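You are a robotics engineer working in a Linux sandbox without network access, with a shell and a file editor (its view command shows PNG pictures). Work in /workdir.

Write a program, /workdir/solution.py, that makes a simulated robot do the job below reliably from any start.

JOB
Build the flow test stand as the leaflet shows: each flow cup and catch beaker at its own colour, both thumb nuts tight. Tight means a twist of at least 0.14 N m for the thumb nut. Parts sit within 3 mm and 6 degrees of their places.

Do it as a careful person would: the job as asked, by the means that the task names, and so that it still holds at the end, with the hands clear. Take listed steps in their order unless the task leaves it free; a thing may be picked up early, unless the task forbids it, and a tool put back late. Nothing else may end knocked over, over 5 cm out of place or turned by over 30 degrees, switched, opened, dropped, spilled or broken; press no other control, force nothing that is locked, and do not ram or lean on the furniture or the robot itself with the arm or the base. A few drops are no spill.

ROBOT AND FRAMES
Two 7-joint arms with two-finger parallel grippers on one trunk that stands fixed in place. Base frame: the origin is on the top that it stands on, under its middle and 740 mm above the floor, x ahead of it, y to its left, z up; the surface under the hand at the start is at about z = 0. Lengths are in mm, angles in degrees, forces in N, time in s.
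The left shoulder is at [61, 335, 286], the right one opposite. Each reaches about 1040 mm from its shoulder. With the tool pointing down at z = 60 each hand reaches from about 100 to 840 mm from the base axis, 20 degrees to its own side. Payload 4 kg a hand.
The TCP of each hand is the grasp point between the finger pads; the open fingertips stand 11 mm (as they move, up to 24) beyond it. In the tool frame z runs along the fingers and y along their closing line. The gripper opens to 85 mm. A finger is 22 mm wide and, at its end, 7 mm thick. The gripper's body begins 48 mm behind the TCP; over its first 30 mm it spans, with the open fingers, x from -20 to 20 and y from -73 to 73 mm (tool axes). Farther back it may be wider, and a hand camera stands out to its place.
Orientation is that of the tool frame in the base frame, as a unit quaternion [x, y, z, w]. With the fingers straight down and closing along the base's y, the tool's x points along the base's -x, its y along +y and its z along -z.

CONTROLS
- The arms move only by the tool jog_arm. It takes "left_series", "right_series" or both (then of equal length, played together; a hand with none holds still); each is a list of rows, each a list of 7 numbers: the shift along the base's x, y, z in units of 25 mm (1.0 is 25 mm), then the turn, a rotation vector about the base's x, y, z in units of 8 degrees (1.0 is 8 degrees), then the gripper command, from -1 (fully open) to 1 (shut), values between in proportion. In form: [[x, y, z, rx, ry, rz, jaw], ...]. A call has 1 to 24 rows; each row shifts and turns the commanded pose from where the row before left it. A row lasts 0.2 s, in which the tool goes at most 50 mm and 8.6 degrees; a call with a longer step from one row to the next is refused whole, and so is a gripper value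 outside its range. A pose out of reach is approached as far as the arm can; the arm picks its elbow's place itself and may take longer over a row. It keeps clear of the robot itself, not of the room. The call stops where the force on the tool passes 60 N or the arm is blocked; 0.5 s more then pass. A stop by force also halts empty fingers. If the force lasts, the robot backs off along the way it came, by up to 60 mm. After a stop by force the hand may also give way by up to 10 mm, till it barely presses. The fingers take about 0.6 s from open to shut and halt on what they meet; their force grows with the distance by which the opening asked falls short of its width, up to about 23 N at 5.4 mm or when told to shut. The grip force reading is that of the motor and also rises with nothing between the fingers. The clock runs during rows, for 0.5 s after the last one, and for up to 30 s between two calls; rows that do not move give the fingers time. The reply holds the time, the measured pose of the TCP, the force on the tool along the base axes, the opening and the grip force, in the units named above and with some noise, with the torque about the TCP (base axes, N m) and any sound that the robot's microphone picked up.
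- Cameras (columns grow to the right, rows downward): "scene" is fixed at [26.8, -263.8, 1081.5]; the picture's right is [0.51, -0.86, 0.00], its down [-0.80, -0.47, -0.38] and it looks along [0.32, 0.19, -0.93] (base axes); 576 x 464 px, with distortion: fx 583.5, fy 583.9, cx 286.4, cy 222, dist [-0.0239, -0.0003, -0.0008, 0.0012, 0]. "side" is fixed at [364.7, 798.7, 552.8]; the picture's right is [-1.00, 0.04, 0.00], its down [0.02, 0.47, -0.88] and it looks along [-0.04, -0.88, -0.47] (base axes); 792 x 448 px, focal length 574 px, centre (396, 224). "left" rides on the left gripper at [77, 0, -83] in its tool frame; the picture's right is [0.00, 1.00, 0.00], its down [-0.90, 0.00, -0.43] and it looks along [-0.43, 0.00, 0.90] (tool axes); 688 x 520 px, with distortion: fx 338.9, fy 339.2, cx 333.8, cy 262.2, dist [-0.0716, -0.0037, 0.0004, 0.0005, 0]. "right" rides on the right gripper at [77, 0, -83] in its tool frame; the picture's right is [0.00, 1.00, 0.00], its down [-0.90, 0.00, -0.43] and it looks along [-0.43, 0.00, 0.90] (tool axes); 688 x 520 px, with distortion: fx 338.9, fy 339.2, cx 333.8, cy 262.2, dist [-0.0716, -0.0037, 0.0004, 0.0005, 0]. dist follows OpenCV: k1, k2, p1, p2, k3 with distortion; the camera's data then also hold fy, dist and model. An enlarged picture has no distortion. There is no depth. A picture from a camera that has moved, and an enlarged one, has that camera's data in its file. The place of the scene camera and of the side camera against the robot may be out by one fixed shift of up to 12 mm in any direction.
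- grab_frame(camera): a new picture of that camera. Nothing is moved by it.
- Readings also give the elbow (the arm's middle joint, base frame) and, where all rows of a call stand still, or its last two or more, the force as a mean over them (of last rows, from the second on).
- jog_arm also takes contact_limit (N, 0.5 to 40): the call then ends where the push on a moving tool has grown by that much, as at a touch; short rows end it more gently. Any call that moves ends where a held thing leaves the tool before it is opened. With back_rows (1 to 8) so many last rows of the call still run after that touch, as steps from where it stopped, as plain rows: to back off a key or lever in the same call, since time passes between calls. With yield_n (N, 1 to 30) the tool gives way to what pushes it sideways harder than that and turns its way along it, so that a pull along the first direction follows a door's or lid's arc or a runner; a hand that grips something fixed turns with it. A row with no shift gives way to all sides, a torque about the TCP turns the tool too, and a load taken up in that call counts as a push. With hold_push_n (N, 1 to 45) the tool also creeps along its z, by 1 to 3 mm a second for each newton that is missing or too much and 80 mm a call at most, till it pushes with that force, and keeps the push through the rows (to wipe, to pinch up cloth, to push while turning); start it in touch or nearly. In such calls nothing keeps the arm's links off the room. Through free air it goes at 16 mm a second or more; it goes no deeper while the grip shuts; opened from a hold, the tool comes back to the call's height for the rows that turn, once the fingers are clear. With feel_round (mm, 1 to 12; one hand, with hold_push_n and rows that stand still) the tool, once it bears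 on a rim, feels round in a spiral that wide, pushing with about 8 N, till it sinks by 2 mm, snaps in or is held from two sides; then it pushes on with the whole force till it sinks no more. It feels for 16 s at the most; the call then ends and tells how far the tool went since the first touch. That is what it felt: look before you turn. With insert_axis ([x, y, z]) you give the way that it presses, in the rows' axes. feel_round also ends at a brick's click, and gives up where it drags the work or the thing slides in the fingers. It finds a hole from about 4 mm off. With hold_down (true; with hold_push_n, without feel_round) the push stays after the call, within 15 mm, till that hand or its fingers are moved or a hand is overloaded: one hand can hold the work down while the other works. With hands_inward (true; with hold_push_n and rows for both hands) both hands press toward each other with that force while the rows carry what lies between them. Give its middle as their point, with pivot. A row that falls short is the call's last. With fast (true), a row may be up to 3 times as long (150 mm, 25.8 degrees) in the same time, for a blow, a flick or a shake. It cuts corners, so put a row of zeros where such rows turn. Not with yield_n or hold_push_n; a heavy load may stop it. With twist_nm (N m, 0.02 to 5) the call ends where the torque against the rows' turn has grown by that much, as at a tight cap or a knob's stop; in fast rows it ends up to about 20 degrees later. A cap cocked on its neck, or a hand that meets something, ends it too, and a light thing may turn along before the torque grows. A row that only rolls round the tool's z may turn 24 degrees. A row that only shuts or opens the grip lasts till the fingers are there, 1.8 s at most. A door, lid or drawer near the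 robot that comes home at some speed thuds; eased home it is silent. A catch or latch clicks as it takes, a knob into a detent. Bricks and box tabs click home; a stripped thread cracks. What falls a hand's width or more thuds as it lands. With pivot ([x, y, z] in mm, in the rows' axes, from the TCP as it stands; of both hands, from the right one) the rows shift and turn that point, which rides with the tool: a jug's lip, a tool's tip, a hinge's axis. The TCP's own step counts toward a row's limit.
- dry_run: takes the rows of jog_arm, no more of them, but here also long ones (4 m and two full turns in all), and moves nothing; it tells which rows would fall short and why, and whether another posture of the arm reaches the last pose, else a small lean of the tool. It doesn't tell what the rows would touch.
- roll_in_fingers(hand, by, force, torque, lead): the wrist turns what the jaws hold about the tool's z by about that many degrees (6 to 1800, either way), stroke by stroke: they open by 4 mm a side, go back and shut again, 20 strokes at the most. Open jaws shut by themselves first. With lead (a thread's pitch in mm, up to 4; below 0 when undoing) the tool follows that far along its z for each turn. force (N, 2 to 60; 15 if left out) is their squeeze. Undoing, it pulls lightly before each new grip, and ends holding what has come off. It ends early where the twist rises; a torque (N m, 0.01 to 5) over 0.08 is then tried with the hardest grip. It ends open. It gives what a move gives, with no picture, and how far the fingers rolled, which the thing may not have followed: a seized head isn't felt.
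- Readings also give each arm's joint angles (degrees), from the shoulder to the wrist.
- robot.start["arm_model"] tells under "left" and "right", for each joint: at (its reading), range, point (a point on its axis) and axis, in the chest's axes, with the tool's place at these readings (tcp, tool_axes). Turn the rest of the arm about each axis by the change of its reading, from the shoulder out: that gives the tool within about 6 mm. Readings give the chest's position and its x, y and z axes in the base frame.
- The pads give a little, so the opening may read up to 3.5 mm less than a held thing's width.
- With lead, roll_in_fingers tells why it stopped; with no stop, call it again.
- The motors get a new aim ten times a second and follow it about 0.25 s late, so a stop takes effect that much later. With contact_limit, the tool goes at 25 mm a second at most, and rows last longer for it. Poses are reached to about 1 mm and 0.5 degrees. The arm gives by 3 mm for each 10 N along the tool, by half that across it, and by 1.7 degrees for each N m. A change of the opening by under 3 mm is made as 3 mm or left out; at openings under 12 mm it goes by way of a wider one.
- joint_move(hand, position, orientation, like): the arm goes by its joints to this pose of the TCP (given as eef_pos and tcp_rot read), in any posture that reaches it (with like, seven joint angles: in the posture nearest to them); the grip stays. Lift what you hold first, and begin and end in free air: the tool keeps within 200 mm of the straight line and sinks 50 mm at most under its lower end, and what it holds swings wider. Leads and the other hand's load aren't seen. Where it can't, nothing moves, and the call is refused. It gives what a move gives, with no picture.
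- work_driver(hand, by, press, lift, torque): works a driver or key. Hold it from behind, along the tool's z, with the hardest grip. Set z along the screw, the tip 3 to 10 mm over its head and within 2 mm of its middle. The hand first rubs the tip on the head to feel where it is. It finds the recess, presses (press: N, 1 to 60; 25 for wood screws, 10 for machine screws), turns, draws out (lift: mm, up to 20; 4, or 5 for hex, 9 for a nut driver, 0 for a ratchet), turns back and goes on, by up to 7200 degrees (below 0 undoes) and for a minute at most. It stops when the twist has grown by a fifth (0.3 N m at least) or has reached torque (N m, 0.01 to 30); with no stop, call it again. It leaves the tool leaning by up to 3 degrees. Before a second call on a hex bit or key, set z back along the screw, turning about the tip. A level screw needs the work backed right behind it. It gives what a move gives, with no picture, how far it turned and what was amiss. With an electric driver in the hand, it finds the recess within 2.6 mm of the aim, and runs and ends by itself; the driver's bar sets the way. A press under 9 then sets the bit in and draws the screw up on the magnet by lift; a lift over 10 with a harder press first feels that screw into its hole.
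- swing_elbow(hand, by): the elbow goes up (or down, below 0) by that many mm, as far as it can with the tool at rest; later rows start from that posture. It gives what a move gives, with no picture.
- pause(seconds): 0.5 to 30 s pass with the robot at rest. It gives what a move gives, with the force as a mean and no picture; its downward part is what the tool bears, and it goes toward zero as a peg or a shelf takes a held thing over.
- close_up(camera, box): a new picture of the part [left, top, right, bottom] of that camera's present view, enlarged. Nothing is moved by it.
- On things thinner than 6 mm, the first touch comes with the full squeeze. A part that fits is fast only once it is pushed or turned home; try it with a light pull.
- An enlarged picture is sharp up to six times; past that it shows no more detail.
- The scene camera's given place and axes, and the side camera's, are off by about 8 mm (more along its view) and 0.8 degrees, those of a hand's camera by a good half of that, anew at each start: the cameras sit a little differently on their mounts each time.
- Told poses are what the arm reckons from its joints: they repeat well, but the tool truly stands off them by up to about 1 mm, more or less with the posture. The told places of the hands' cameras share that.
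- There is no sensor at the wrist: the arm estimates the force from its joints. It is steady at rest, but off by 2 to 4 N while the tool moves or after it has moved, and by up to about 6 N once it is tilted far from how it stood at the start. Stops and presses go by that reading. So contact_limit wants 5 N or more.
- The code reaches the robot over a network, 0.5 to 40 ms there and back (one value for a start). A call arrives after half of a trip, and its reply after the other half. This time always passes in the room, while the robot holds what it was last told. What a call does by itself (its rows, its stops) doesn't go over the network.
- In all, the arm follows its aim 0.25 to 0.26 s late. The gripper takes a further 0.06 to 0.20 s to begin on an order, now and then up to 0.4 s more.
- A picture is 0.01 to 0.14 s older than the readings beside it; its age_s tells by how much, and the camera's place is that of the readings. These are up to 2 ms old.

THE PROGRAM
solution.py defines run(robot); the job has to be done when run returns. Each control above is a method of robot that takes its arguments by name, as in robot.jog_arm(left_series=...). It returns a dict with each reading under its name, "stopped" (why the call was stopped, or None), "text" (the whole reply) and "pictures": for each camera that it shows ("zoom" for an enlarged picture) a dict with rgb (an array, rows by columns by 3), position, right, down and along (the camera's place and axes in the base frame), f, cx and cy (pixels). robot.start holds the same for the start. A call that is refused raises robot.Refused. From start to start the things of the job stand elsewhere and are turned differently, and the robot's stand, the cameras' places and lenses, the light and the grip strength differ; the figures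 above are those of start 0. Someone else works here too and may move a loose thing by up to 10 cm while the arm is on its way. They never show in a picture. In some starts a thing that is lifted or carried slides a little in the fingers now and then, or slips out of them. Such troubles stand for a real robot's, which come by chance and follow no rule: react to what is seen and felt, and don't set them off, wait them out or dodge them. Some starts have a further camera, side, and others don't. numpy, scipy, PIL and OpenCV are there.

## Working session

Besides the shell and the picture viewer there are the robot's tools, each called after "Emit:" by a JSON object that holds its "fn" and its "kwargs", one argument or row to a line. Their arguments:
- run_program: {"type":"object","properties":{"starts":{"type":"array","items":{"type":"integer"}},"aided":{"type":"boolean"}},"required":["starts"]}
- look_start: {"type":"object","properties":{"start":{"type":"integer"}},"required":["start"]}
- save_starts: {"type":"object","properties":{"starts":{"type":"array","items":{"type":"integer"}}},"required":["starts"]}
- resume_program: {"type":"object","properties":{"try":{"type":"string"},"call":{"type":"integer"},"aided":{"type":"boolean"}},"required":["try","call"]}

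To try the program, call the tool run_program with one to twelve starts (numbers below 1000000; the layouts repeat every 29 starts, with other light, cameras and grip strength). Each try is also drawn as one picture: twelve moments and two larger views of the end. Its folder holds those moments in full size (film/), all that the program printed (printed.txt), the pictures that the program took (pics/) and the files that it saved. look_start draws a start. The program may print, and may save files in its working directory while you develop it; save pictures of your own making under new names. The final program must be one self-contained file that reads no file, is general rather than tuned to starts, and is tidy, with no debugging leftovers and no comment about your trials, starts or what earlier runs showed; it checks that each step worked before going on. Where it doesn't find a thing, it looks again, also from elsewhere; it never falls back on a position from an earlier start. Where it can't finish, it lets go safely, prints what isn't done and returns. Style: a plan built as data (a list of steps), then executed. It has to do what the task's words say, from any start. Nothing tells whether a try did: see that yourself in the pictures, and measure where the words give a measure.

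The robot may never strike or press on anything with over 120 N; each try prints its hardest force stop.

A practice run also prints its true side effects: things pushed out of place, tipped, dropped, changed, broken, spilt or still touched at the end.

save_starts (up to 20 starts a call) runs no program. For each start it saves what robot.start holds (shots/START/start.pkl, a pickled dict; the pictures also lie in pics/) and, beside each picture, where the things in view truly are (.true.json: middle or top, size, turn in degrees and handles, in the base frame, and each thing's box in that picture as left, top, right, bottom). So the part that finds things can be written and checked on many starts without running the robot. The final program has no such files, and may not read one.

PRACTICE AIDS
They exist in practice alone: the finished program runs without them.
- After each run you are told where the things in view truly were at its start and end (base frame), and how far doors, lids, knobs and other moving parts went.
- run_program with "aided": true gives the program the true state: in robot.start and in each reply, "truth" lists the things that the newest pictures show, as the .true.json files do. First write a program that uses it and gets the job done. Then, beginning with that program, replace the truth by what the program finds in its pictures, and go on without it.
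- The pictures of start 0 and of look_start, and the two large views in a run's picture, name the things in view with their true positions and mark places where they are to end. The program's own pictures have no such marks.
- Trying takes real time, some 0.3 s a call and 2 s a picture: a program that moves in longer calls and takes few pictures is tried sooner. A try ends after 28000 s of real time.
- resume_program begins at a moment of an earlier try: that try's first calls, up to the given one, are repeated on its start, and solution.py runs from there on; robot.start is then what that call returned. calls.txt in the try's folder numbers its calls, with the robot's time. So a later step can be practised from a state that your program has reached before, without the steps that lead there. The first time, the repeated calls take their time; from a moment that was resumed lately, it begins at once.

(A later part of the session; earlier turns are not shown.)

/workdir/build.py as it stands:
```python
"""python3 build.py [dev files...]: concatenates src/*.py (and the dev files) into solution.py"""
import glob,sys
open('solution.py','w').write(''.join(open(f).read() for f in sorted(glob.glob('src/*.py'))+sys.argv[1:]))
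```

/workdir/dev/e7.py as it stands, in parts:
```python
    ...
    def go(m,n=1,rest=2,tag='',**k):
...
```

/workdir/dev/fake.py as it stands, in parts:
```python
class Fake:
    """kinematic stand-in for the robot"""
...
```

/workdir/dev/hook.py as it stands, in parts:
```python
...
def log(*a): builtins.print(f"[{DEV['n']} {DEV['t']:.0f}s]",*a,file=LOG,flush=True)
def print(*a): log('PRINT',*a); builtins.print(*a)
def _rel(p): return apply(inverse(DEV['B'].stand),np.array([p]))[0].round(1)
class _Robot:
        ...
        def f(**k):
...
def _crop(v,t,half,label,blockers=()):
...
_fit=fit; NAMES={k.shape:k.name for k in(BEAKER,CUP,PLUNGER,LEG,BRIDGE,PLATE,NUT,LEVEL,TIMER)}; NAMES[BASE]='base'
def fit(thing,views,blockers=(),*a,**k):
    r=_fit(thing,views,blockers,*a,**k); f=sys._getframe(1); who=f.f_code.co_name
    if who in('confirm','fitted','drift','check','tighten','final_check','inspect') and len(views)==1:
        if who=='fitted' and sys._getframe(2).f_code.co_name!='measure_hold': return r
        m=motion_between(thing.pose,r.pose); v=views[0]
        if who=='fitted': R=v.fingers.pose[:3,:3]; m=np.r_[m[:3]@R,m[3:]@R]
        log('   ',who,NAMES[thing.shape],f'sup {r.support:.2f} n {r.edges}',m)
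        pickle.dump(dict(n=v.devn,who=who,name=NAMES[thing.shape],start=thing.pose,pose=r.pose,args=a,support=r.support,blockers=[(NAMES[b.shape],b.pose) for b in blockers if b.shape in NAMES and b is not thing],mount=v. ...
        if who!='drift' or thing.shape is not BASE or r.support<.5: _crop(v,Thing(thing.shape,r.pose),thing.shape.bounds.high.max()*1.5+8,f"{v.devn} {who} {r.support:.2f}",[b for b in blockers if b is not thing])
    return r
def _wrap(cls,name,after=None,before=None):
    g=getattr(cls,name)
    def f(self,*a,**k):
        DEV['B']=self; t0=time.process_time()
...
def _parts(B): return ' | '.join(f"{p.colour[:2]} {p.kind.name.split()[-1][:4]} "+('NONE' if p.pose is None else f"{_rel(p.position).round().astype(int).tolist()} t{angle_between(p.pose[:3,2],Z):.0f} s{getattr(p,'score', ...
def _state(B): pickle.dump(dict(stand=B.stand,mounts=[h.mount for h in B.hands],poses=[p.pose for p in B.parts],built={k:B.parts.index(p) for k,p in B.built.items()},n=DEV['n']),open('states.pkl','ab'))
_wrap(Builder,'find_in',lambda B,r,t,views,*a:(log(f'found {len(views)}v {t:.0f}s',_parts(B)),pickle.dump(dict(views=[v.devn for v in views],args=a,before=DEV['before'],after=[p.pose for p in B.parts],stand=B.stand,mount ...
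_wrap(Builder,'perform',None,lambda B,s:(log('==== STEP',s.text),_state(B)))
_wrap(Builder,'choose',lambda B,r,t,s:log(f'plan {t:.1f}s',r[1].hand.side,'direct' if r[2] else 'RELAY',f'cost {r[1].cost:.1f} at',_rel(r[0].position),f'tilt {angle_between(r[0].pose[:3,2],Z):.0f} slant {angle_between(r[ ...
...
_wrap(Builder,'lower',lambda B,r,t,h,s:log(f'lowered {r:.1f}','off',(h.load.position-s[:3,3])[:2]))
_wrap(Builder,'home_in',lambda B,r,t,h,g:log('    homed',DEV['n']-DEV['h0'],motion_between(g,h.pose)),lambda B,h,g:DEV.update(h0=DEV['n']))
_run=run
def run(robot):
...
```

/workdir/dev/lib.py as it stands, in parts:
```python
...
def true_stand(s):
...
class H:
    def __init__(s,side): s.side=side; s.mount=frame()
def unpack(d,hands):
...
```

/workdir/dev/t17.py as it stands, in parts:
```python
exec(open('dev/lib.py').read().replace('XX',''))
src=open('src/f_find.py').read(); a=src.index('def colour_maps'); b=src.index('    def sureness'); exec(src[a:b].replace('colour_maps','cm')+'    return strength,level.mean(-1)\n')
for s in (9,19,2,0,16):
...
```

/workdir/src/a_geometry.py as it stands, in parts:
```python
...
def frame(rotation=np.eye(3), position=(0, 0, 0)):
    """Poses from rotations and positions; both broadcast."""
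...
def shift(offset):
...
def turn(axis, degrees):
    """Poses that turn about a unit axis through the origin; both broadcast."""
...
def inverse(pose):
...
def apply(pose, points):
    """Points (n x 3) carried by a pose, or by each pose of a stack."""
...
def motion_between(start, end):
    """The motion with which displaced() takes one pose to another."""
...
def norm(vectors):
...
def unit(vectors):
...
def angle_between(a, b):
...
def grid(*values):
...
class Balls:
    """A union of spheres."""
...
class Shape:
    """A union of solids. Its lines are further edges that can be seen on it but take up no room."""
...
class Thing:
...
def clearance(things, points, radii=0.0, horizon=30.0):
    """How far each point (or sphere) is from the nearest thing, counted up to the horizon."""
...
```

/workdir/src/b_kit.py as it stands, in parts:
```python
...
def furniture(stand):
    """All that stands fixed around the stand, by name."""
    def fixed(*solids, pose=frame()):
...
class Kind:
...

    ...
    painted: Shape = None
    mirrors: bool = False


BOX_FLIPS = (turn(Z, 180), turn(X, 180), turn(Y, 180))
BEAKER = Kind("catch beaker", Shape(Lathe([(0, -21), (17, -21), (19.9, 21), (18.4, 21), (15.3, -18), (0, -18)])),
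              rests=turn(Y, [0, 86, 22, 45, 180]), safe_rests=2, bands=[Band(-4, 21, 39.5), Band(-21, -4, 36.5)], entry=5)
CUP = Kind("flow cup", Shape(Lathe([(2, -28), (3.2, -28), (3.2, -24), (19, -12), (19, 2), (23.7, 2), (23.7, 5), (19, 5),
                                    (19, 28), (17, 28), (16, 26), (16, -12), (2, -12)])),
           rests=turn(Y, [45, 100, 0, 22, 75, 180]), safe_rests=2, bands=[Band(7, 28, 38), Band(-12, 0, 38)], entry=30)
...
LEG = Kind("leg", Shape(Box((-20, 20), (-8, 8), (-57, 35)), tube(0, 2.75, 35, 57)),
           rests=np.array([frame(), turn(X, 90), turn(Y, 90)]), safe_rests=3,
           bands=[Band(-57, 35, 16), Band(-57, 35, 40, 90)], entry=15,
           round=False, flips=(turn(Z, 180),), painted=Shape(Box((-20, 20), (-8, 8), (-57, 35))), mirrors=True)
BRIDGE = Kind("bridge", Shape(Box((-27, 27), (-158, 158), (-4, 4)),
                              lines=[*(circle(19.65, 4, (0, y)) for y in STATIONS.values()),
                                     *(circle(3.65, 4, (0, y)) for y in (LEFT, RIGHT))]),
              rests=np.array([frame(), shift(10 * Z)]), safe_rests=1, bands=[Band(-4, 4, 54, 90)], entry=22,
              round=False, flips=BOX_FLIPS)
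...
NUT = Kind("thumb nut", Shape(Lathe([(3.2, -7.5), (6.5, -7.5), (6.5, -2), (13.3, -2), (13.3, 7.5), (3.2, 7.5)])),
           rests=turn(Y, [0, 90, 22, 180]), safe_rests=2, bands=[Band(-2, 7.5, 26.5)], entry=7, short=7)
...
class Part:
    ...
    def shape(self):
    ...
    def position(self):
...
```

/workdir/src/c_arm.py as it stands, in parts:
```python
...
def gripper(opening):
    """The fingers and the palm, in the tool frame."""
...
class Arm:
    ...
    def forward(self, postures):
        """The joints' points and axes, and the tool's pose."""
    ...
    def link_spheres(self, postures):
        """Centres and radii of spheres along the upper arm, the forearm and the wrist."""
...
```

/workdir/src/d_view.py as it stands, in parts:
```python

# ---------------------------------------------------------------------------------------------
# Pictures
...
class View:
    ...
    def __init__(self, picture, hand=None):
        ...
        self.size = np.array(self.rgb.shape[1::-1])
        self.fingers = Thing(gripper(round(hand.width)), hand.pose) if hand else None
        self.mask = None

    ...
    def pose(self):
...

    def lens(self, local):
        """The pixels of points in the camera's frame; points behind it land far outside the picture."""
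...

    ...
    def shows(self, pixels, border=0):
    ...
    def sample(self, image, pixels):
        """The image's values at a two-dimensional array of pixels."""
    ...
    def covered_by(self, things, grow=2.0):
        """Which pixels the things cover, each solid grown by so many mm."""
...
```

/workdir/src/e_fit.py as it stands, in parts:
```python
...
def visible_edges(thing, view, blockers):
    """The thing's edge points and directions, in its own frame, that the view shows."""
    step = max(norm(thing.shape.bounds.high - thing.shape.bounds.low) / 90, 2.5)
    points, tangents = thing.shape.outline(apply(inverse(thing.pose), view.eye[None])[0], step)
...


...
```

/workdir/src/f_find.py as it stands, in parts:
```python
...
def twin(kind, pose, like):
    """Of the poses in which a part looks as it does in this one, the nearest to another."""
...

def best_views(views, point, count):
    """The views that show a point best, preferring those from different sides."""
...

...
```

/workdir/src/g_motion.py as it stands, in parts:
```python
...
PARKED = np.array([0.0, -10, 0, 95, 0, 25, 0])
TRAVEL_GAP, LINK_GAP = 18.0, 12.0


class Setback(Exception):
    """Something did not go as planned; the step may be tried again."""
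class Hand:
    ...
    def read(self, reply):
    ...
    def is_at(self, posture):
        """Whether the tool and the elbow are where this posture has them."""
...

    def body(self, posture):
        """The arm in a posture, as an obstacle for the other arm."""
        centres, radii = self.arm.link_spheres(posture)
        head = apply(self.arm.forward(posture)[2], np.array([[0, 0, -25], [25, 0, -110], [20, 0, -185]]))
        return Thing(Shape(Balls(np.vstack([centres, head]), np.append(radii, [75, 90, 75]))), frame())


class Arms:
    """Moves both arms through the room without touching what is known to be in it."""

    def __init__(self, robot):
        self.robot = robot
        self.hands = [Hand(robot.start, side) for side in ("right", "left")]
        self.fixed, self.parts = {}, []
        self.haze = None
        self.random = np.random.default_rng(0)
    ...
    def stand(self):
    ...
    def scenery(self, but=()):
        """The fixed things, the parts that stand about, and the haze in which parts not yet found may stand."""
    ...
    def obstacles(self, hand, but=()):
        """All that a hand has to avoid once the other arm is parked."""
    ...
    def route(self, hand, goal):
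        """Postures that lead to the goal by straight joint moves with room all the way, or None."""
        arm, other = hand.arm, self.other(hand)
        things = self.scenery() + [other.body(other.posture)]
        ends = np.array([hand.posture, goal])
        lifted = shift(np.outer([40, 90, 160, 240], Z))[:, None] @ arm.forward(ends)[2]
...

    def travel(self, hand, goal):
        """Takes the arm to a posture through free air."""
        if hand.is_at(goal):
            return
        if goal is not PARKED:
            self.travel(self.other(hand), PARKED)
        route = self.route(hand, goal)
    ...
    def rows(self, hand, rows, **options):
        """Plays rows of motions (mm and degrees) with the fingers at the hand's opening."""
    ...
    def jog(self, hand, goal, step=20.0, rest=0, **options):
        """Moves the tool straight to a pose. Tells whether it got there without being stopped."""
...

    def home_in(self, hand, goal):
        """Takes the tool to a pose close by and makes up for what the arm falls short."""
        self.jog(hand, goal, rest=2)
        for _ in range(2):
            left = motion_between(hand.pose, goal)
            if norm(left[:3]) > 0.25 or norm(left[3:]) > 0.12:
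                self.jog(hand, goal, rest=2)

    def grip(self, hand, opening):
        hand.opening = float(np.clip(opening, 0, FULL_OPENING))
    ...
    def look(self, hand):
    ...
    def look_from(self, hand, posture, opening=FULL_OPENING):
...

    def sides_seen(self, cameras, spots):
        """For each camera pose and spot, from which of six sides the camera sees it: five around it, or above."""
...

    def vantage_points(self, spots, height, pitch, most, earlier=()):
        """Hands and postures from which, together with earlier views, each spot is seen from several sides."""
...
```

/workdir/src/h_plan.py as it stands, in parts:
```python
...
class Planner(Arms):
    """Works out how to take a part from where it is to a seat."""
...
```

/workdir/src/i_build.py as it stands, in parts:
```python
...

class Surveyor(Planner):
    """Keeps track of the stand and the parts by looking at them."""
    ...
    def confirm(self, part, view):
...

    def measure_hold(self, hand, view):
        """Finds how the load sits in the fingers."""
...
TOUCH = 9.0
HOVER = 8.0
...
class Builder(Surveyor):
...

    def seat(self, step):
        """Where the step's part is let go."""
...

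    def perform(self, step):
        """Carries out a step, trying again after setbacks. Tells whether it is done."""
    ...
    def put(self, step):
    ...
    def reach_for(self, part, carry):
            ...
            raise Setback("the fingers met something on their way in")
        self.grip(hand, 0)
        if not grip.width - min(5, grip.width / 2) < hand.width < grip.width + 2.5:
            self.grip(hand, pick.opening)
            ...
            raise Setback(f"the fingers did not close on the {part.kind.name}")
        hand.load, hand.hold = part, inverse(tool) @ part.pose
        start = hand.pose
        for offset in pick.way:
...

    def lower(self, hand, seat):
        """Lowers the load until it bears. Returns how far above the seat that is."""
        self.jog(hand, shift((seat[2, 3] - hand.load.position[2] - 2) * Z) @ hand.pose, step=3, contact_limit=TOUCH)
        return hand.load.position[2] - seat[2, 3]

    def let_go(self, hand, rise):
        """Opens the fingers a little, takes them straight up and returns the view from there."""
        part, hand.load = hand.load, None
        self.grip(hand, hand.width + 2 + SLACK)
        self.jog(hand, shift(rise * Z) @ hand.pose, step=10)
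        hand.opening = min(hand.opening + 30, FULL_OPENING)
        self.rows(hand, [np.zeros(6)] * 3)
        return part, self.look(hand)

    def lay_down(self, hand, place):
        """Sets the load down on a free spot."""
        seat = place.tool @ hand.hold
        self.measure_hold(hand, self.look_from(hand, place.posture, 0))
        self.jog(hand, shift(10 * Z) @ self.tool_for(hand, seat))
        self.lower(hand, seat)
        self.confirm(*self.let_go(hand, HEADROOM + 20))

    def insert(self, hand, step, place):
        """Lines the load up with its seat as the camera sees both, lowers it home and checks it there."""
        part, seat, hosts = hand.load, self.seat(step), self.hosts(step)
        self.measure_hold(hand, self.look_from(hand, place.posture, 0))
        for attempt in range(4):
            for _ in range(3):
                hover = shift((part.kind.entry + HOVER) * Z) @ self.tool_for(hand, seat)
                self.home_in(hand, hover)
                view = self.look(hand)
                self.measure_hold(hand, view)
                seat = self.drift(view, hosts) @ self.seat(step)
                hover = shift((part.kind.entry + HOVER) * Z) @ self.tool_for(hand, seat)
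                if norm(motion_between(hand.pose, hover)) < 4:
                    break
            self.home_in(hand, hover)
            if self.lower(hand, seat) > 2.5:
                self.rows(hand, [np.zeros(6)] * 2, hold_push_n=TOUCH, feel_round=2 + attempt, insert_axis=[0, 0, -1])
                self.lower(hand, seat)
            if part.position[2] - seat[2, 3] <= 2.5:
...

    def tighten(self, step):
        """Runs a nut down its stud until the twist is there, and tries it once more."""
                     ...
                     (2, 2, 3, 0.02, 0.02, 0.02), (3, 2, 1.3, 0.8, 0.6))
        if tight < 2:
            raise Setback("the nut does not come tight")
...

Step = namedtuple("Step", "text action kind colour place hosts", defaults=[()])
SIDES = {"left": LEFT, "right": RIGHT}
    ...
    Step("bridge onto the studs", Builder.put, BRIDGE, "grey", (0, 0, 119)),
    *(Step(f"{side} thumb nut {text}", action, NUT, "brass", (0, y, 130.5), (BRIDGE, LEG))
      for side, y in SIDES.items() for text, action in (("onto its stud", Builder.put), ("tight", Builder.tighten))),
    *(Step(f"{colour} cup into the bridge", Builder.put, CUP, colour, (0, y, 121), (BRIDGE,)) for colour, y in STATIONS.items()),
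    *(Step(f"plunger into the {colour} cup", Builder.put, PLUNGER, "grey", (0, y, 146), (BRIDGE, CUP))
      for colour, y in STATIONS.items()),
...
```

```bash
cd /workdir && cut -c1-260 runs/015_start1/log.txt
```

```text
rest 233.1 [0. 0. 0. 0. 0. 0.] err [0. 0. 0. 0. 0. 0.] [ 1.2  0.9 -2.1] [  46.    23.4    0.6  107.2   -0.5   49.4 -135.3]
rest 234.2 [0. 0. 0. 0. 0. 0.] err [0. 0. 0. 0. 0. 0.] [ 1.2  0.9 -2.1] [  46.    23.4    0.6  107.2   -0.5   49.4 -135.3]
rest 235.4 [0. 0. 0. 0. 0. 0.] err [0. 0. 0. 0. 0. 0.] [ 1.2  0.9 -2.1] [  46.    23.4    0.6  107.2   -0.5   49.4 -135.3]
time_s: 235.4
left_eef_pos: [590.9, 328.7, 621.4]
left_tcp_rot: [0.819, 0.0, 0.574, 0.0]
left_force: [-0.6, 1.4, -2.9]
left_mean force: [-0.45, 1.44, -2.87]
left_wrist_torque: [-0.17, -0.03, -0.11]
left_grip_width: 85.1
left_grip_force: 0.1
left_joint angles: [0.1, -10.0, 0.0, 95.1, 0.4, 24.8, -0.4]
left_elbow: [-12.8, 335.0, 700.0]
right_eef_pos: [342.7, -38.5, 157.8]
right_tcp_rot: [-0.707, 0.708, 0.001, 0.0]
right_force: [1.2, 0.9, -2.1]
right_mean force: [1.19, 0.86, -2.11]
right_wrist_torque: [-0.16, -0.04, 0.03]
right_grip_width: 3.0
right_grip_force: 32.7
right_joint angles: [46.0, 23.4, 0.6, 107.2, -0.5, 49.4, -135.3]
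right_elbow: [180.0, -213.1, 671.8]
right joints allow a turn about the tool's z of: [100.0, -360.0]
chest position: [0.0, 0.2, 285.5]
chest axes: [[1.0, 0.0, 0.0], [0.0, 1.0, 0.0], [0.0, 0.0, 1.0]]
down 236.9 [  0.   0. -10.   0.   0.   0.] err [0.3 0.1 0.3 0.  0.  0. ] [ 1.1  0.9 -0.4] [  46.    24.4    0.6  107.9   -0.5   47.7 -135.3]
rest 238.0 [0. 0. 0. 0. 0. 0.] err [0.3 0.2 0.4 0.  0.  0. ] [ 1.1  0.9 -0.5] [  46.    24.4    0.6  107.9   -0.5   47.7 -135.3]
rest 239.1 [0. 0. 0. 0. 0. 0.] err [0.3 0.1 0.4 0.  0.  0. ] [ 1.2  0.9 -0.5] [  46.    24.4    0.6  107.9   -0.5   47.7 -135.3]
rest 240.2 [0. 0. 0. 0. 0. 0.] err [0.3 0.2 0.4 0.  0.  0. ] [ 1.2  0.9 -0.4] [  46.    24.4    0.6  107.9   -0.5   47.7 -135.3]
x+ 241.3 [0.3 0.  0.  0.  0.  0. ] err [0.  0.1 0.4 0.  0.  0. ] [ 1.1  0.9 -0.4] [  46.    24.4    0.6  107.9   -0.5   47.7 -135.3]
x+ 242.4 [0.3 0.  0.  0.  0.  0. ] err [-0.3  0.2  0.4  0.   0.   0. ] [ 1.1  0.9 -0.4] [  46.    24.4    0.6  107.9   -0.5   47.7 -135.3]
x+ 243.6 [0.3 0.  0.  0.  0.  0. ] err [ 0.5 -0.4  0.   0.   0.   0. ] [ 1.5  0.5 -0.4] [  45.9   24.4    0.6  107.9   -0.5   47.7 -135.1]
x+ 244.7 [0.3 0.  0.  0.  0.  0. ] err [ 0.2 -0.4  0.1  0.   0.   0. ] [ 1.5  0.5 -0.4] [  45.9   24.4    0.6  107.9   -0.5   47.7 -135.1]
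x+ 245.8 [0.3 0.  0.  0.  0.  0. ] err [-0.1 -0.4  0.1  0.   0.   0. ] [ 1.5  0.5 -0.4] [  45.9   24.4    0.6  107.9   -0.5   47.7 -135.1]
x- 246.9 [-0.3  0.   0.   0.   0.   0. ] err [ 0.2 -0.4  0.1  0.   0.   0. ] [ 1.5  0.5 -0.4] [  45.9   24.4    0.6  107.9   -0.5   47.7 -135.1]
x- 248.0 [-0.3  0.   0.   0.   0.   0. ] err [ 0.5 -0.4  0.1  0.   0.   0. ] [ 1.5  0.5 -0.4] [  45.9   24.4    0.6  107.9   -0.5   47.7 -135. ]
x- 249.1 [-0.3  0.   0.   0.   0.   0. ] err [ 0.8 -0.4  0.1  0.   0.   0. ] [ 1.4  0.5 -0.4] [  45.9   24.4    0.6  107.9   -0.5   47.7 -135. ]
x- 250.2 [-0.3  0.   0.   0.   0.   0. ] err [-0.1  0.3  0.   0.   0.   0. ] [ 1.3  0.8 -1. ] [  46.1   24.4    0.6  107.9   -0.5   47.7 -135.3]
x- 251.3 [-0.3  0.   0.   0.   0.   0. ] err [ 0.2  0.3 -0.1  0.   0.   0. ] [ 1.3  0.7 -1. ] [  46.1   24.4    0.6  107.9   -0.5   47.7 -135.3]
yaw+ 252.4 [0.  0.  0.  0.  0.  0.2] err [ 0.2   0.3  -0.2   0.   -0.    0.29] [ 1.2  0.9 -1. ] [  46.    24.4    0.5  107.9   -0.4   47.6 -134.8]
yaw+ 253.6 [0.  0.  0.  0.  0.  0.2] err [ 0.2   0.3  -0.2   0.   -0.    0.09] [ 1.2  0.9 -0.9] [  46.    24.4    0.5  107.9   -0.4   47.6 -134.8]
yaw+ 254.7 [0.  0.  0.  0.  0.  0.2] err [ 0.2   0.3  -0.2   0.   -0.   -0.11] [ 1.2  0.9 -1. ] [  46.    24.4    0.5  107.9   -0.4   47.6 -134.8]
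yaw+ 255.8 [0.  0.  0.  0.  0.  0.2] err [ 0.2   0.3  -0.4   0.   -0.    0.17] [ 0.7  1.2 -1. ] [  45.9   24.4    0.4  107.9   -0.4   47.6 -134.4]
yaw- 256.9 [ 0.   0.   0.   0.   0.  -0.2] err [ 0.2   0.3  -0.4   0.   -0.    0.37] [ 0.7  1.2 -1.1] [  45.9   24.4    0.4  107.9   -0.4   47.6 -134.4]
yaw- 258.0 [ 0.   0.   0.   0.   0.  -0.2] err [ 0.2   0.4   0.5   0.   -0.    0.09] [ 0.6  1.3 -0.9] [  46.    24.3    0.5  107.9   -0.4   47.8 -134.8]
yaw- 259.1 [ 0.   0.   0.   0.   0.  -0.2] err [ 0.2   0.3   0.5   0.   -0.    0.29] [ 0.6  1.3 -0.9] [  46.    24.3    0.5  107.9   -0.4   47.8 -134.8]
yaw- 260.2 [ 0.   0.   0.   0.   0.  -0.2] err [ 0.2  0.3  0.3  0.   0.  -0. ] [ 0.5  0.8 -1.3] [  46.1   24.4    0.7  107.9   -0.5   47.7 -135.2]
up 261.7 [ 0.  0. 30.  0.  0.  0.] err [-0.2 -0.3  0.6  0.   0.  -0. ] [ 1.9  0.4 -1.4] [  46.2   21.5    0.8  105.5   -0.5   53.  -135.2]
down 263.1 [ 0.  0. -5.  0.  0.  0.] err [ 0.5 -0.3  0.5  0.   0.  -0. ] [ 1.5  0.6 -1.6] [  46.1   22.     0.9  105.8   -0.6   52.1 -135.1]
down 264.4 [ 0.  0. -5.  0.  0.  0.] err [ 0.2 -0.3  0.8  0.   0.  -0. ] [ 1.5 -0.3 -1.7] [  46.2   22.4    0.9  106.3   -0.6   51.2 -135.1]
down 265.7 [ 0.  0. -5.  0.  0.  0.] err [ 0.4 -0.3  0.   0.   0.  -0. ] [ 1.2  0.2 -1.7] [  46.2   22.9    0.9  106.8   -0.6   50.3 -135.1]
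down 267.0 [ 0.  0. -5.  0.  0.  0.] err [ 0.2 -0.4  0.3  0.   0.  -0. ] [ 0.8 -0.4 -1.9] [  46.2   23.4    0.9  107.2   -0.6   49.4 -135. ]
downc 267.9 [ 0.  0. -5.  0.  0.  0.] err [ 0.6 -0.3 -0.2  0.   0.  -0. ] [ 1.1 -0.1 -1.5] [  46.2   23.9    0.9  107.6   -0.7   48.5 -135. ]
downc 268.8 [ 0.  0. -5.  0.  0.  0.] err [ 0.5 -0.3  0.   0.   0.  -0. ] [ 1.   0.2 -2.3] [  46.2   24.4    0.9  107.9   -0.7   47.7 -135. ]
downc 269.7 [ 0.  0. -5.  0.  0.  0.] err [ 0.5 -0.3 -0.4  0.   0.  -0. ] [ 1.2 -0.2 -1.5] [  46.2   24.9    1.   108.4   -0.7   46.8 -135. ]
downc 270.6 [ 0.  0. -5.  0.  0.  0.] err [ 0.3 -0.4 -0.4  0.   0.  -0. ] [ 1.4 -0.7 -1.8] [  46.3   25.4    1.   108.7   -0.8   45.9 -134.9]
up 272.1 [ 0.  0. 40.  0.  0.  0.] err [ 0.2 -0.2  0.5  0.   0.  -0. ] [ 0.6  0.5 -3.1] [  46.5   21.6    1.3  105.4   -0.7   53.  -135. ]
downx 273.5 [ 0.3  0.  -5.   0.   0.   0.2] err [ 0.1 -0.2  0.1  0.   0.  -0.2] [ 0.9  0.  -2.5] [  46.5   22.     1.3  105.9   -0.8   52.1 -135. ]
downx 274.8 [ 0.3  0.  -5.   0.   0.   0.2] err [-0.3  -0.2   0.4   0.   -0.    0.09] [ 0.7 -0.1 -1.4] [  46.4   22.5    1.2  106.3   -0.7   51.2 -134.5]
downx 276.1 [ 0.3  0.  -5.   0.   0.   0.2] err [-0.4  -0.1   0.3   0.   -0.   -0.11] [ 0.4 -0.1 -1.2] [  46.4   22.9    1.2  106.7   -0.7   50.4 -134.5]
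downx 277.4 [ 0.3  0.  -5.   0.   0.   0.2] err [ 0.1  -0.2  -0.3   0.08 -0.08  0.17] [ 0.4  0.  -0.7] [  46.3   23.5    1.1  107.1   -0.7   49.3 -133.9]
downx 278.7 [-0.3  0.  -5.   0.   0.  -0.2] err [ 0.3   0.   -0.3   0.08 -0.08  0.37] [ 0.6 -0.4 -1.1] [  46.3   23.9    1.1  107.6   -0.8   48.4 -133.9]
downx 280.0 [-0.3  0.  -5.   0.   0.  -0.2] err [-0.2  -0.2  -0.2   0.   -0.16  0.09] [ 0.9 -0.2 -0.2] [  46.5   24.3    1.2  108.1   -0.8   47.5 -134.4]
downx 281.3 [-0.3  0.  -5.   0.   0.  -0.2] err [ 0.2   0.    0.2   0.08 -0.08  0.29] [ 0.9 -0.8  0. ] [  46.5   24.8    1.3  108.4   -0.9   46.7 -134.3]
downx 282.6 [-0.3  0.  -5.   0.   0.  -0.2] err [-0.1  -0.3   0.1  -0.   -0.16 -0.08] [ 1.3 -0.6  0.9] [  46.6   25.3    1.4  108.8   -1.    45.8 -134.8]
```

```bash
cd /workdir
python3 - <<'EOF'
import re
def sub(f,a,b,n=1):
    s=open(f).read(); assert s.count(a)>=1,(f,a); open(f,'w').write(s.replace(a,b) if n==0 else s.replace(a,b,n))
def between(f,a,b,new):
    s=open(f).read(); i=s.index(a); j=s.index(b,i); open(f,'w').write(s[:i]+new+s[j:])
g='src/g_motion.py'
sub(g,"TRAVEL_GAP, LINK_GAP = 18.0, 12.0\n","TRAVEL_GAP, LINK_GAP = 18.0, 12.0\nHALF_STEP = np.array([0.55, 0.55, 0.9, 0.28, 0.28, 0.28])\n")
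between(g,"    def home_in","    def grip(",'''    def home_in(self, hand, goal):
        """Takes the tool to a pose close by, as nearly as the arm's smallest steps allow."""
        self.jog(hand, goal, rest=2)
        for _ in range(3):
            left = motion_between(hand.pose, goal)
            if (abs(left) > HALF_STEP).any():
                self.rows(hand, [np.clip(left, -5, 5) * (abs(left) > HALF_STEP), np.zeros(6), np.zeros(6)])

''')
between(g,"    def body(self","class Arms",'''    def body(self, posture):
        """The arm in a posture, as an obstacle for the other arm."""
        centres, radii = self.arm.link_spheres(posture)
        head = apply(self.arm.forward(posture)[2], np.array([[0, 0, -25], [25, 0, -110], [20, 0, -185]]))
        return Thing(Shape(Balls(np.vstack([centres, head]), np.append(radii, [75, 90, 75]))), frame())

    def as_it_stands(self):
        """The arm and its load as obstacles."""
        return [self.body(self.posture), *([self.load] if self.load else [])]

    def fingers(self):
        return Thing(gripper(round(self.width)), self.pose)


''')
sub(g,"""        arm, other = hand.arm, self.other(hand)
        things = self.scenery() + [other.body(other.posture)]
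""","""        arm, things = hand.arm, self.scenery() + self.other(hand).as_it_stands()
""")
sub(g,'''    def travel(self, hand, goal):
        """Takes the arm to a posture through free air."""
        if hand.is_at(goal):
            return
        if goal is not PARKED:
''','''    def travel(self, hand, goal, alone=True):
        """Takes the arm to a posture through free air, as a rule after parking the other."""
        if hand.is_at(goal):
            return
        if alone and goal is not PARKED:
''')
between(g,"    def sides_seen","    def vantage_points",'''    def sees(self, cameras, spots, more=()):
        """For each camera pose and spot, whether the camera shows it past the fingers and the big things."""
        blank = self.hands[0].blank
        pixels = blank.lens(apply(inverse(cameras), spots))
        free = (~blank.covered_by([blank.fingers], 5)).astype(np.uint8)
        seen = blank.shows(pixels, 30) & (blank.sample(free, pixels) > 0)
        sight = cameras[:, None, :3, 3] - spots
        rays = (spots + 0 * sight)[seen][:, None] + unit(sight[seen])[:, None] * np.arange(12, 200, 14)[:, None]
        big = [self.fixed["leaflet"], self.fixed["sill"], POLE, *(hand.arm.column for hand in self.hands), *more]
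        seen[seen] = clearance(big, rays, 0, 8.0).min(1, initial=8) > 7
        return seen

    def sides_seen(self, cameras, spots):
        """For each camera pose and spot, from which of six sides the camera sees it: five around it, or above."""
        sight = cameras[:, None, :3, 3] - spots
        steep = angle_between(sight, Z)
        sector = np.where(steep < 12, 5, np.arctan2(sight[..., 1], sight[..., 0]) * 2.5 / np.pi % 5).astype(int)
        return (self.sees(cameras, spots) & (steep < 50))[..., None] & (sector[..., None] == np.arange(6))

    def side_view(self, hand, spots, across):
        """Takes the hand to where its camera sees the spots along a level direction, as nearly as it can.

        The other arm stays where it is. Tells whether there was such a place.
        """
        other, middle = self.other(hand), spots.mean(0)
        heading, steep, distance, roll = grid(range(0, 360, 20), (35, 48, 60), (200, 260, 320), range(0, 360, 45)).T
        cameras = (shift(middle) @ turn(Z, heading) @ turn(Y, steep) @ shift(np.outer(distance, Z))
                   @ turn(X, 180) @ turn(Z, roll) @ turn(X, -12))
        tools, things, spheres = cameras @ inverse(hand.told_camera), self.scenery() + other.as_it_stands(), hand.spheres()
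        postures, costs = self.postures(hand, tools, things)
        usable = np.isfinite(costs)
        usable[usable] = clearance(things, apply(tools[usable], spheres[:, :3]), spheres[:, 3]).min(1, initial=30) > 25
        if not usable.any():
            return False
        seen = self.sees(cameras[usable], spots, [other.fingers()]).mean(1)
        squareness = abs(cameras[usable, :3, 2] @ across)
        costs = costs[usable] / 2 + 12 * (1 - seen) + 6 * (1 - squareness) + distance[usable] / 60
        for index in np.argsort(costs)[:5]:
            if seen[index] > 0.5 and self.route(hand, postures[usable][index]) is not None:
                self.travel(hand, postures[usable][index], alone=False)
                self.rows(hand, [np.zeros(6)] * 2)
                return True
        return False

''')
d='src/d_view.py'
sub(d,"        self.fingers = Thing(gripper(round(hand.width)), hand.pose) if hand else None\n","        self.fingers = hand.fingers() if hand else None\n")
sub(d,'''    def lens(self''','''    def move(self, motion):
        """Takes the picture to have been made from a pose that differs by this much."""
        self.told, self.fingers = motion @ self.told, Thing(self.fingers.shape, motion @ self.fingers.pose)

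    def lens(self''')
sub('src/e_fit.py',"/ 90, 2.5)","/ 90, 2.0)")
sub('src/b_kit.py','''    mirrors: bool = False
''','''    mirrors: bool = False

    @property
    def is_long(self):
        return self.shape.bounds.high.max() > 90
''')
i='src/i_build.py'
between(i,"    def measure_hold","# ------------------------------------------------------------------------------------------","""    def measure_hold(self, hand, views):
        \"\"\"Finds how the load sits in the fingers. It counts as having slid only if that explains the views better.\"\"\"
        part, tool = hand.load, views[0].told @ inverse(hand.told_camera)

        def fitted(hold, doubt):
            return fit(Thing(part.shape, tool @ hold), views, [hand.fingers(), *self.scenery()], doubt,
                       (3, 2, 1.3, 0.8, 0.6, 0.5), tool[:3, :3])

        firm, slid = fitted(hand.hold, FIRM), fitted(hand.hold, SLID)
        if max(firm.support, slid.support) < 0.65:
            slides = [shift((x, 0, z)) @ turn(Y, angle) for x, z, angle in product((-7, 0, 7), (-4, 4, 12), (-15, -5, 5, 15))]
            slid = max([slid, *(fitted(slide @ hand.hold, SLID) for slide in slides)], key=lambda result: result.support)
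        result = slid if slid.support > firm.support + (0.05 if len(views) == 1 else -0.02) else firm
        if result.support < 0.3:
            raise Setback(f"the {part.kind.name} cannot be made out in the fingers")
        hand.hold = inverse(tool) @ result.pose
        part.pose = hand.pose @ hand.hold

    def drift(self, view):
        \"\"\"How the base stands off its place in this view, which is the error of the arm that took it.\"\"\"
        others = [thing for hand in self.hands for thing in (hand.load, hand.fingers()) if thing and thing is not view.fingers]
        result = fit(self.fixed["base"], [view], self.scenery() + others, (2, 2, 1, 0.005, 0.005, 0.3), (3, 2, 1.3, 0.8, 0.6))
        return result.pose @ inverse(self.stand) if result.support > 0.45 and result.edges > 60 else frame()

    def look_together(self, hands):
        \"\"\"A view from each hand, all moved so that they agree with the first on the base; and its drift there.\"\"\"
        views = [self.look(hand) for hand in hands]
        drifts = [self.drift(view) for view in views]
        for view, drift in zip(views, drifts):
            view.move(drifts[0] @ inverse(drift))
        return views, drifts[0]

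    def refit(self, part, views, drift):
        \"\"\"Finds where a built-in part stands within the play of its seat.\"\"\"
        others = [Thing(thing.shape, drift @ thing.pose) for thing in self.scenery([part])]
        others += [hand.load for hand in self.hands if hand.load]
        doubt = (1, 1, 0.05, 0.005, 0.005, 0.3 if part.kind.is_long else 0.005)
        result = fit(Thing(part.shape, drift @ part.pose), views, others, doubt, (2, 1.3, 0.8, 0.6))
        if result.support > 0.5 and result.edges > 15:
            part.pose = inverse(drift) @ result.pose


""")
sub(i,"class Surveyor(Planner)","FIRM, SLID = (0.15, 0.6, 0.1, 0.2, 0.1, 0.2), (4, 0.6, 4, 0.3, 6, 0.3)\n\n\nclass Surveyor(Planner)")
between(i,"    def seat(self","    def perform",'''    def host(self, step):
        """The built-in part that carries the step's part, if it is not the base."""
        hosts = [place for place, part in self.built.items() if part.kind is step.host]
        return min(hosts, key=lambda place: norm(np.subtract(place, step.place)), default=None)

    def home(self, step):
        """Where the step's part belongs, given how the part that carries it stands."""
        host = self.host(step)
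        if host is None:
            return self.stand @ shift(step.place)
        return twin(step.host, self.built[host].pose, self.stand) @ shift(np.subtract(step.place, host))

    def seat(self, step):
        """Where the step's part is let go."""
        return shift(step.kind.short * Z) @ self.home(step)

''')
between(i,"    def lower(self","    def tighten",'''    def lower(self, hand, seat):
        """Lowers the load until it bears. Returns how far above the seat that is."""
        self.jog(hand, shift((seat[2, 3] - hand.load.position[2] - 2) * Z) @ hand.pose, step=2, contact_limit=TOUCH)
        return hand.load.position[2] - seat[2, 3]

    def let_go(self, hand, rise):
        """Opens the fingers a little, takes them straight up and opens them wide."""
        hand.load = None
        self.grip(hand, hand.width + 2 + SLACK)
        self.jog(hand, shift(rise * Z) @ hand.pose, step=10)
        hand.opening = min(hand.opening + 30, FULL_OPENING)
        self.rows(hand, [np.zeros(6)] * 3)

    def lay_down(self, hand, place):
        """Sets the load down on a free spot."""
        part, seat = hand.load, place.tool @ hand.hold
        self.measure_hold(hand, [self.look_from(hand, place.posture, 0)])
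        self.jog(hand, shift(10 * Z) @ self.tool_for(hand, seat))
        self.lower(hand, seat)
        self.let_go(hand, HEADROOM + 20)
        self.confirm(part, self.look(hand))

    def gauge(self, hands, step):
        """Looks at the first hand's load and at its seat. Returns the seat's pose in the reckoning of that arm."""
        views, drift = self.look_together(hands)
        self.measure_hold(hands[0], views)
        if step.host:
            self.refit(self.built[self.host(step)], views, drift)
        return drift @ self.seat(step)

    def line_up(self, hands, step, seat):
        """Takes the load to just above its seat, looking again until it needs next to no correction."""
        hand, lift = hands[0], shift((step.kind.entry + HOVER) * Z)
        self.home_in(hand, lift @ self.tool_for(hand, seat))
        for _ in range(3):
            seat = self.gauge(hands, step)
            off = misfit(hand.load, lift @ seat)
            self.home_in(hand, lift @ self.tool_for(hand, seat))
            if off < 3:
                break
        return seat

    def insert(self, hand, step, place):
        """Lowers the load into its seat and checks it there.

        The other hand watches from the side where the part is long or has not gone in at once.
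        """
        part, hands = hand.load, [hand]
        self.travel(hand, place.posture)
        seat = self.gauge(hands, step)
        for attempt in range(5):
            if len(hands) == 1 and (part.kind.is_long or attempt):
                self.jog(hand, shift((step.kind.entry + HOVER + 5) * Z) @ self.tool_for(hand, seat))
                spots = apply(seat, part.shape.bounds.corners)
                if self.side_view(self.other(hand), np.vstack([spots, spots + step.kind.entry * Z]), hand.pose[:3, 1]):
                    hands.append(self.other(hand))
                    seat = self.gauge(hands, step)
            seat = self.line_up(hands, step, seat)
            hover = hand.pose
            if self.lower(hand, seat) > 2 and not part.kind.is_long:
                self.rows(hand, [np.zeros(6)] * 2, hold_push_n=TOUCH, feel_round=2 + attempt, insert_axis=[0, 0, -1])
            seat = self.gauge(hands, step)
            if misfit(part, seat) < 3.5:
                break
            self.jog(hand, shift((hover[2, 3] + 5 - hand.pose[2, 3]) * Z) @ hand.pose, step=5)
        else:
            raise Setback("the part does not go in")
        self.let_go(hand, part.kind.entry + HEADROOM)
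        self.check(step, part, hands)

    def check(self, step, part, hands):
        """Counts a part as built in if the cameras show it in its seat."""
        views, drift = self.look_together(hands)
        home = twin(part.kind, self.seat(step) if part.kind is NUT else self.home(step), part.pose)
        result = fit(Thing(part.shape, drift @ home), views, self.scenery([part]), (2, 2, 2, 3, 3, 3), (3, 2, 1.3, 0.8, 0.6))
        part.pose = inverse(drift) @ result.pose
        if result.support < 0.45 or misfit(part, home) > 4:
            self.confirm(part, views[-1])
            raise Setback("the part does not sit in its place")
        part.pose, self.built[step.place] = home, part

''')
between(i,"        view = self.look(hand)\n        nut.pose","        if tight < 2","""        nut.pose = self.home(step)
        views, drift = self.look_together([hand])
        result = fit(Thing(nut.shape, drift @ nut.pose), views, self.scenery([nut]), (2, 2, 3, 0.02, 0.02, 0.02), (3, 2, 1.3, 0.8, 0.6))
""")
sub(i,'"text action kind colour place hosts", defaults=[()])','"text action kind colour place host", defaults=[None])')
sub(i,"(BRIDGE, LEG))","LEG)"); sub(i,"(BRIDGE,))","BRIDGE)"); sub(i,"(BRIDGE, CUP))","CUP)")
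sub(i,"hand.load, hand.hold = part, inverse(tool) @ part.pose\n","hand.load, hand.hold = part, shift(apply(inverse(reached), tool[None, :3, 3])[0] * [1, 0, 1]) @ inverse(tool) @ part.pose\n")
sub(i,"        self.grip(hand, 0)\n","        reached = hand.pose\n        self.grip(hand, 0)\n")
sub('src/f_find.py',"def best_views",'''def misfit(part, pose):
    """How far the part's farthest point is from where it would be in another pose."""
    skin = part.shape.skin(12)
    return norm(apply(part.pose, skin) - apply(twin(part.kind, pose, part.pose), skin)).max()


def best_views''')
h='dev/hook.py'
between(h,"def fit(thing","def _wrap",'''def fit(thing,views,blockers=(),*a,**k):
    r=_fit(thing,views,blockers,*a,**k); f=sys._getframe(1); who=f.f_code.co_name
    if who in('confirm','fitted','drift','check','tighten','refit','inspect'):
        if who=='fitted' and sys._getframe(2).f_code.co_name!='measure_hold': return r
        if who=='fitted': who='firm' if a[0] is FIRM else 'slid'
        m=motion_between(thing.pose,r.pose); v=views[0]
        if who in('firm','slid'): R=v.fingers.pose[:3,:3]; m=np.r_[m[:3]@R,m[3:]@R]
        log('   ',who,NAMES[thing.shape].split()[-1],f'{len(views)}v sup {r.support:.2f} n {r.edges}',m.round(1 if who!='drift' else 2))
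        pickle.dump(dict(n=[v.devn for v in views],told=[v.told for v in views],who=who,name=NAMES[thing.shape],start=thing.pose,pose=r.pose,args=a,support=r.support,blockers=[(NAMES[b.shape],b.pose) for b in blockers if b.shape in NAMES and b is not thing],mount=[v.hand.mount for v in views]),open('fits.pkl','ab'))
        if who!='firm' and(who!='drift' or r.support<.5):
            for v in views: _crop(v,Thing(thing.shape,r.pose),thing.shape.bounds.high.max()*1.5+8,f"{v.devn} {who} {r.support:.2f}",[b for b in blockers if b is not thing])
    return r
''')
between(h,"_wrap(Builder,'home_in'","_run=run","""_wrap(Builder,'gauge',lambda B,r,t,hs,s:log(f'  gauge misfit {misfit(hs[0].load,r):.1f}',motion_between(twin(s.kind,r,hs[0].load.pose),hs[0].load.pose).round(1)))
_wrap(Builder,'side_view',lambda B,r,t,h,s,a:log(f'side view {r} {t:.1f}s',_rel((h.pose@h.told_camera)[:3,3]),h.posture))
""")
EOF
sed -i 's/^    def __init__(s,side): s.side=side; s.mount=frame()/&/' dev/lib.py; python3 build.py dev/hook.py; python3 -c "import solution" ; rm -f log.txt; cat dev/fake.py; sed -n 1,36p dev/t21.py | cut -c1-200
```

```text
class Fake:
    """kinematic stand-in for the robot"""
    class Refused(Exception): pass
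    def __init__(s,n):
        s.start=pickle.load(open(f'/workdir/shots/{n}/start.pkl','rb')); s.state=dict(s.start); s.arms={h:Arm(s.start,h) for h in('left','right')}; s.n=0
    def put(s,h,q):
        T=s.arms[h].forward(np.array(q))[2]; s.state[h+'_joint angles']=list(q); s.state[h+'_eef_pos']=T[:3,3]; s.state[h+'_tcp_rot']=Rotation.from_matrix(T[:3,:3]).as_quat(); s.n+=1
    def joint_move(s,hand,position,orientation,like): s.put(hand,like); return s.state
    def jog_arm(s,left_series=None,right_series=None,**k):
        h='left' if left_series else 'right'; q=np.array(s.state[h+'_joint angles']); T=s.arms[h].forward(q)[2]
        for r in left_series or right_series:
            T=displaced(T,np.array(r[:6])*[25,25,25,8,8,8]); q=s.arms[h].follow(q,T); s.state[h+'_grip_width']=(1-r[6])*42.5
        s.put(h,q); return s.state
    def grab_frame(s,camera): return s.start
exec(open('dev/t6.py').read().split("if __name__")[0]); exec(open('dev/fake.py').read())
for k in (BEAKER,CUP,PLUNGER,LEG,BRIDGE,PLATE,NUT,LEVEL,TIMER):
    t0=time.time(); g=grips(k); b=min(g,key=lambda g:g.cost+float(slant_cost(g.tool))); 
    if len(sys.argv)<2: print(k.name,len(g),round(time.time()-t0,1),'tipz',apply(b.tool,np.array([[0,0,fingertip(b.width)]])),round(b.cost,2),b.standoff)
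def seats():
    return ([(PLATE,'grey',(SLOT_X,0,58))]+[(BEAKER,c,(0,y,44)) for c,y in STATIONS.items()]+[(LEG,'grey',(0,y,80)) for y in(LEFT,RIGHT)]+[(BRIDGE,'grey',(0,0,119))]+[(NUT,'brass',(0,y,130.5)) for y i
      +[(CUP,c,(0,y,121)) for c,y in STATIONS.items()]+[(PLUNGER,'grey',(0,y,145)) for y in STATIONS.values()]+[(TIMER,'red',(FRONT_RING_X,RIGHT,60.5)),(LEVEL,'lime',(FRONT_RING_X,LEFT,31))])
def why(A,p,seats):
    things=A.scenery([p]); ways=ways_out(p,things); print(p.kind.name,p.position.round(),'axis',p.pose[:3,2],'ways',len(ways),'seat',seats[0,:3,3])
    if not ways: return
    T={}
    for g in grips(p.kind):
        lean=int(round(angle_between(g.tool[:3,2],-Z)))*int(np.sign(g.tool[0,2]+1e-6)); pk=A.picks(p,g,ways,things); r=T.setdefault(lean,np.zeros(6,int))
        pl=A.places(p.kind,seats,g.tool,g.width,things) if (pk[0] or p.kind is LEVEL) else ([],[]); r[:2]+=[bool(pk[0]),bool(pl[0])]
        if pk[0] and pl[0] and r[1]<6:
            for i,h in enumerate(A.hands): o=A.obstacles(h,[p]); r[2+2*i:4+2*i]+=[A.best_station(h,*pk,o) is not None,A.best_station(h,*pl,o) is not None]
    print('   ',{k:v.tolist() for k,v in T.items() if v.any()})
for s in map(int,sys.argv[1:]):
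    cal,sur,stand=ready(s); P=all_parts()
    for p,T in zip(P,pickle.load(open(f'dev/det{s}.pkl','rb'))): p.pose=T
    A=Planner(Fake(s)); A.fixed=furniture(stand); A.parts=P; done=[]; line=[]; t0=time.time()
    for k,c,at in seats():
        seat=stand@shift(at); cs=[p for p in P if p.kind is k and p.colour==c and p not in done and p.pose is not None]
        if not cs: line.append(k.name+' missing'); continue
        for p in cs:
            r=A.plan_carry(p,shift(k.short*Z)@seat[None])
            if r: break
        if not r:
            t1=time.time(); q=A.plan_relay(p,shift(k.short*Z)@seat)
            if q:
                p.pose=q.place.tool@inverse(q.grip.tool); line.append(f"RELAY {time.time()-t1:.0f}s {q.hand.side[0]}{q.cost:.1f} {angle_between(q.pick.tool[:3,2],-Z):.0f}/{angle_between(q.place.tool[:
        if r: line.append(f"{k.name.split()[-1][:3]} {r.hand.side[0]}{r.cost:.1f} {angle_between(r.pick.tool[:3,2],-Z):.0f}/{angle_between(r.place.tool[:3,2],-Z):.0f}"+('*' if len(r.pick.way)>1 else '
        elif os.environ.get('WHY'): why(A,p,seat[None])
        else: line.append(f'{k.name} NONE {p.position.round()} t{angle_between(p.pose[:3,2],Z):.0f}')
        p.pose=seat; done.append(p)
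    print(s,f'{time.time()-t0:.0f}s',' | '.join(line),flush=True)
```

```bash
cd /workdir && python3 - <<'EOF'
s=open('src/i_build.py').read(); a=" if thing and thing is not view.fingers]"; assert a in s
open('src/i_build.py','w').write(s.replace(a," if thing]"))
s=open('dev/hook.py').read(); i=s.index('_run=run')
s=s[:i]+'''_run=run
def _resume(robot):
    d,call=open('/workdir/dev/resume.txt').read().split(); d='/workdir/runs/'+d; call=int(call); f=open(d+'/states.pkl','rb')
    while True:
        st=pickle.load(f)
        if st['n']==call: break
    now=robot.start; robot.start=pickle.load(open(d+'/start.pkl','rb')); pickle.dump(robot.start,open('start.pkl','wb')); DEV['n']=call
    def survey(B):
        B.fixed=furniture(st['stand'])
        for h,m in zip(B.hands,st['mounts']): h.mount=m
        for p,T in zip(B.parts,st['poses']): p.pose=T
        B.built={k:B.parts[i] for k,i in st['built'].items()}; B.call('pause',seconds=.5)
        for h in B.hands: h.opening=h.width
    Builder.survey=survey; perform=Builder.perform; k=[s.text for s in PLAN].index(st['step'])
    Builder.perform=lambda B,s: PLAN.index(s)<k or perform(B,s)
def run(robot):
    robot=_Robot(robot)
    if 'arm_model' in robot.start and robot.start['time_s']<.1: pickle.dump(robot.start,open('start.pkl','wb'))
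    else: _resume(robot)
    try: _run(robot)
    except Exception: log(traceback.format_exc()); raise
    log('CPU',time.process_time())
'''
s=s.replace("def _state(B): pickle.dump(dict(","def _state(B,s): pickle.dump(dict(step=s.text,").replace("_state(B)))","_state(B,s)))")
open('dev/hook.py','w').write(s)
EOF
python3 build.py dev/hook.py; cat > dev/t22.py <<'EOF'
exec(open('dev/lib.py').read()); exec(open('dev/fake.py').read())
for s in map(int,sys.argv[1:]):
    A=Planner(Fake(s)); A.fixed=furniture(true_stand(s)); R,L=A.hands
    for hand,other in((R,L),(L,R)):
      for kind,place,yaw in((PLATE,(SLOT_X,0,58),90),(BRIDGE,(0,0,119),90),(CUP,(0,87,121),0),(CUP,(0,-87,121),180),(NUT,(0,142,137),90)):
        A.robot.put(other.side,PARKED); seat=A.stand@shift(place); tool=shift((0,0,kind.shape.bounds.high[2]+kind.entry+15))@seat@turn(Z,[yaw])@DOWN
        q,c=A.postures(hand,tool,A.obstacles(hand)); A.robot.put(hand.side,q[0]); [h.read(A.robot.state) for h in A.hands]
        t=time.time(); sp=apply(seat,kind.shape.bounds.corners); ok=A.side_view(other,np.vstack([sp,sp+kind.entry*Z]),hand.pose[:3,1])
        print(s,hand.side,kind.name,ok,round(time.time()-t,1),(inverse(A.stand)@other.pose@other.told_camera)[:3,3].round(),other.posture.round())
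EOF
python3 dev/t22.py 1 19
```

```text
1 right ruled plate True 1.4 [226.  66. 239.] [ 13.  50.   0.  75. -36.  91.  63.]
1 right bridge True 1.0 [223.  81. 344.] [ 27.  40.   0.  55. -26. 108. -50.]
1 right flow cup True 0.3 [ 87. 237. 236.] [ -1.  55.   0.  92. 135. -93.  17.]
1 right flow cup True 0.2 [ 30.  84. 236.] [ 12.  49.   0. 115. 104. -73.  24.]
1 right thumb nut True 0.1 [ 87. 292. 240.] [-24.  48.   0. 117. -43.  80. 129.]
1 left ruled plate True 0.1 [ 257. -178.  226.] [ -4.  43.   0.  84. -35.  92.  15.]
1 left bridge True 1.7 [-223.  -81.  344.] [104. -14.   0. 126.  37.  68.  82.]
1 left flow cup True 0.2 [ 30. -84. 236.] [   1.   49.    0.  117.  -66.   75. -153.]
1 left flow cup True 0.1 [  87. -237.  236.] [ -10.   56.    0.   91.  -37.   96. -160.]
1 left thumb nut True 0.3 [ 87.  -8. 240.] [ 10.  55.   0. 106. 115. -81. -19.]
19 right ruled plate True 0.1 [226.  66. 239.] [ -1.  57. -20.  63. -21.  94.  54.]
19 right bridge True 0.5 [-260.   95.  290.] [113.  -5.   0. 135.  53.  65.  57.]
19 right flow cup True 0.2 [ 87. 237. 236.] [-17.  62. -20.  79. 150. -93.   3.]
19 right flow cup True 0.2 [ 30.  84. 236.] [  4.  51.   0. 106. 112. -77.  18.]
19 right thumb nut True 0.1 [ 87. 292. 240.] [-27.  51.   0. 104. -40.  89. 123.]
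19 left ruled plate True 3.0 [ 257. -178.  225.] [  1.  49.   0.  72. -39.  95.   8.]
19 left bridge True 0.1 [ 141. -118.  392.] [  3.  33.   0.  81. -37.  94.  96.]
19 left flow cup True 0.2 [ 87. -63. 236.] [  3.  63. -20.  77. 136. -82.  -4.]
19 left flow cup True 0.2 [  87. -237.  236.] [-15.  61. -20.  80. 148. -91.   3.]
19 left thumb nut True 0.1 [ 87.  -8. 240.] [ 14.  58.   0.  93. -68.  83. 152.]
```

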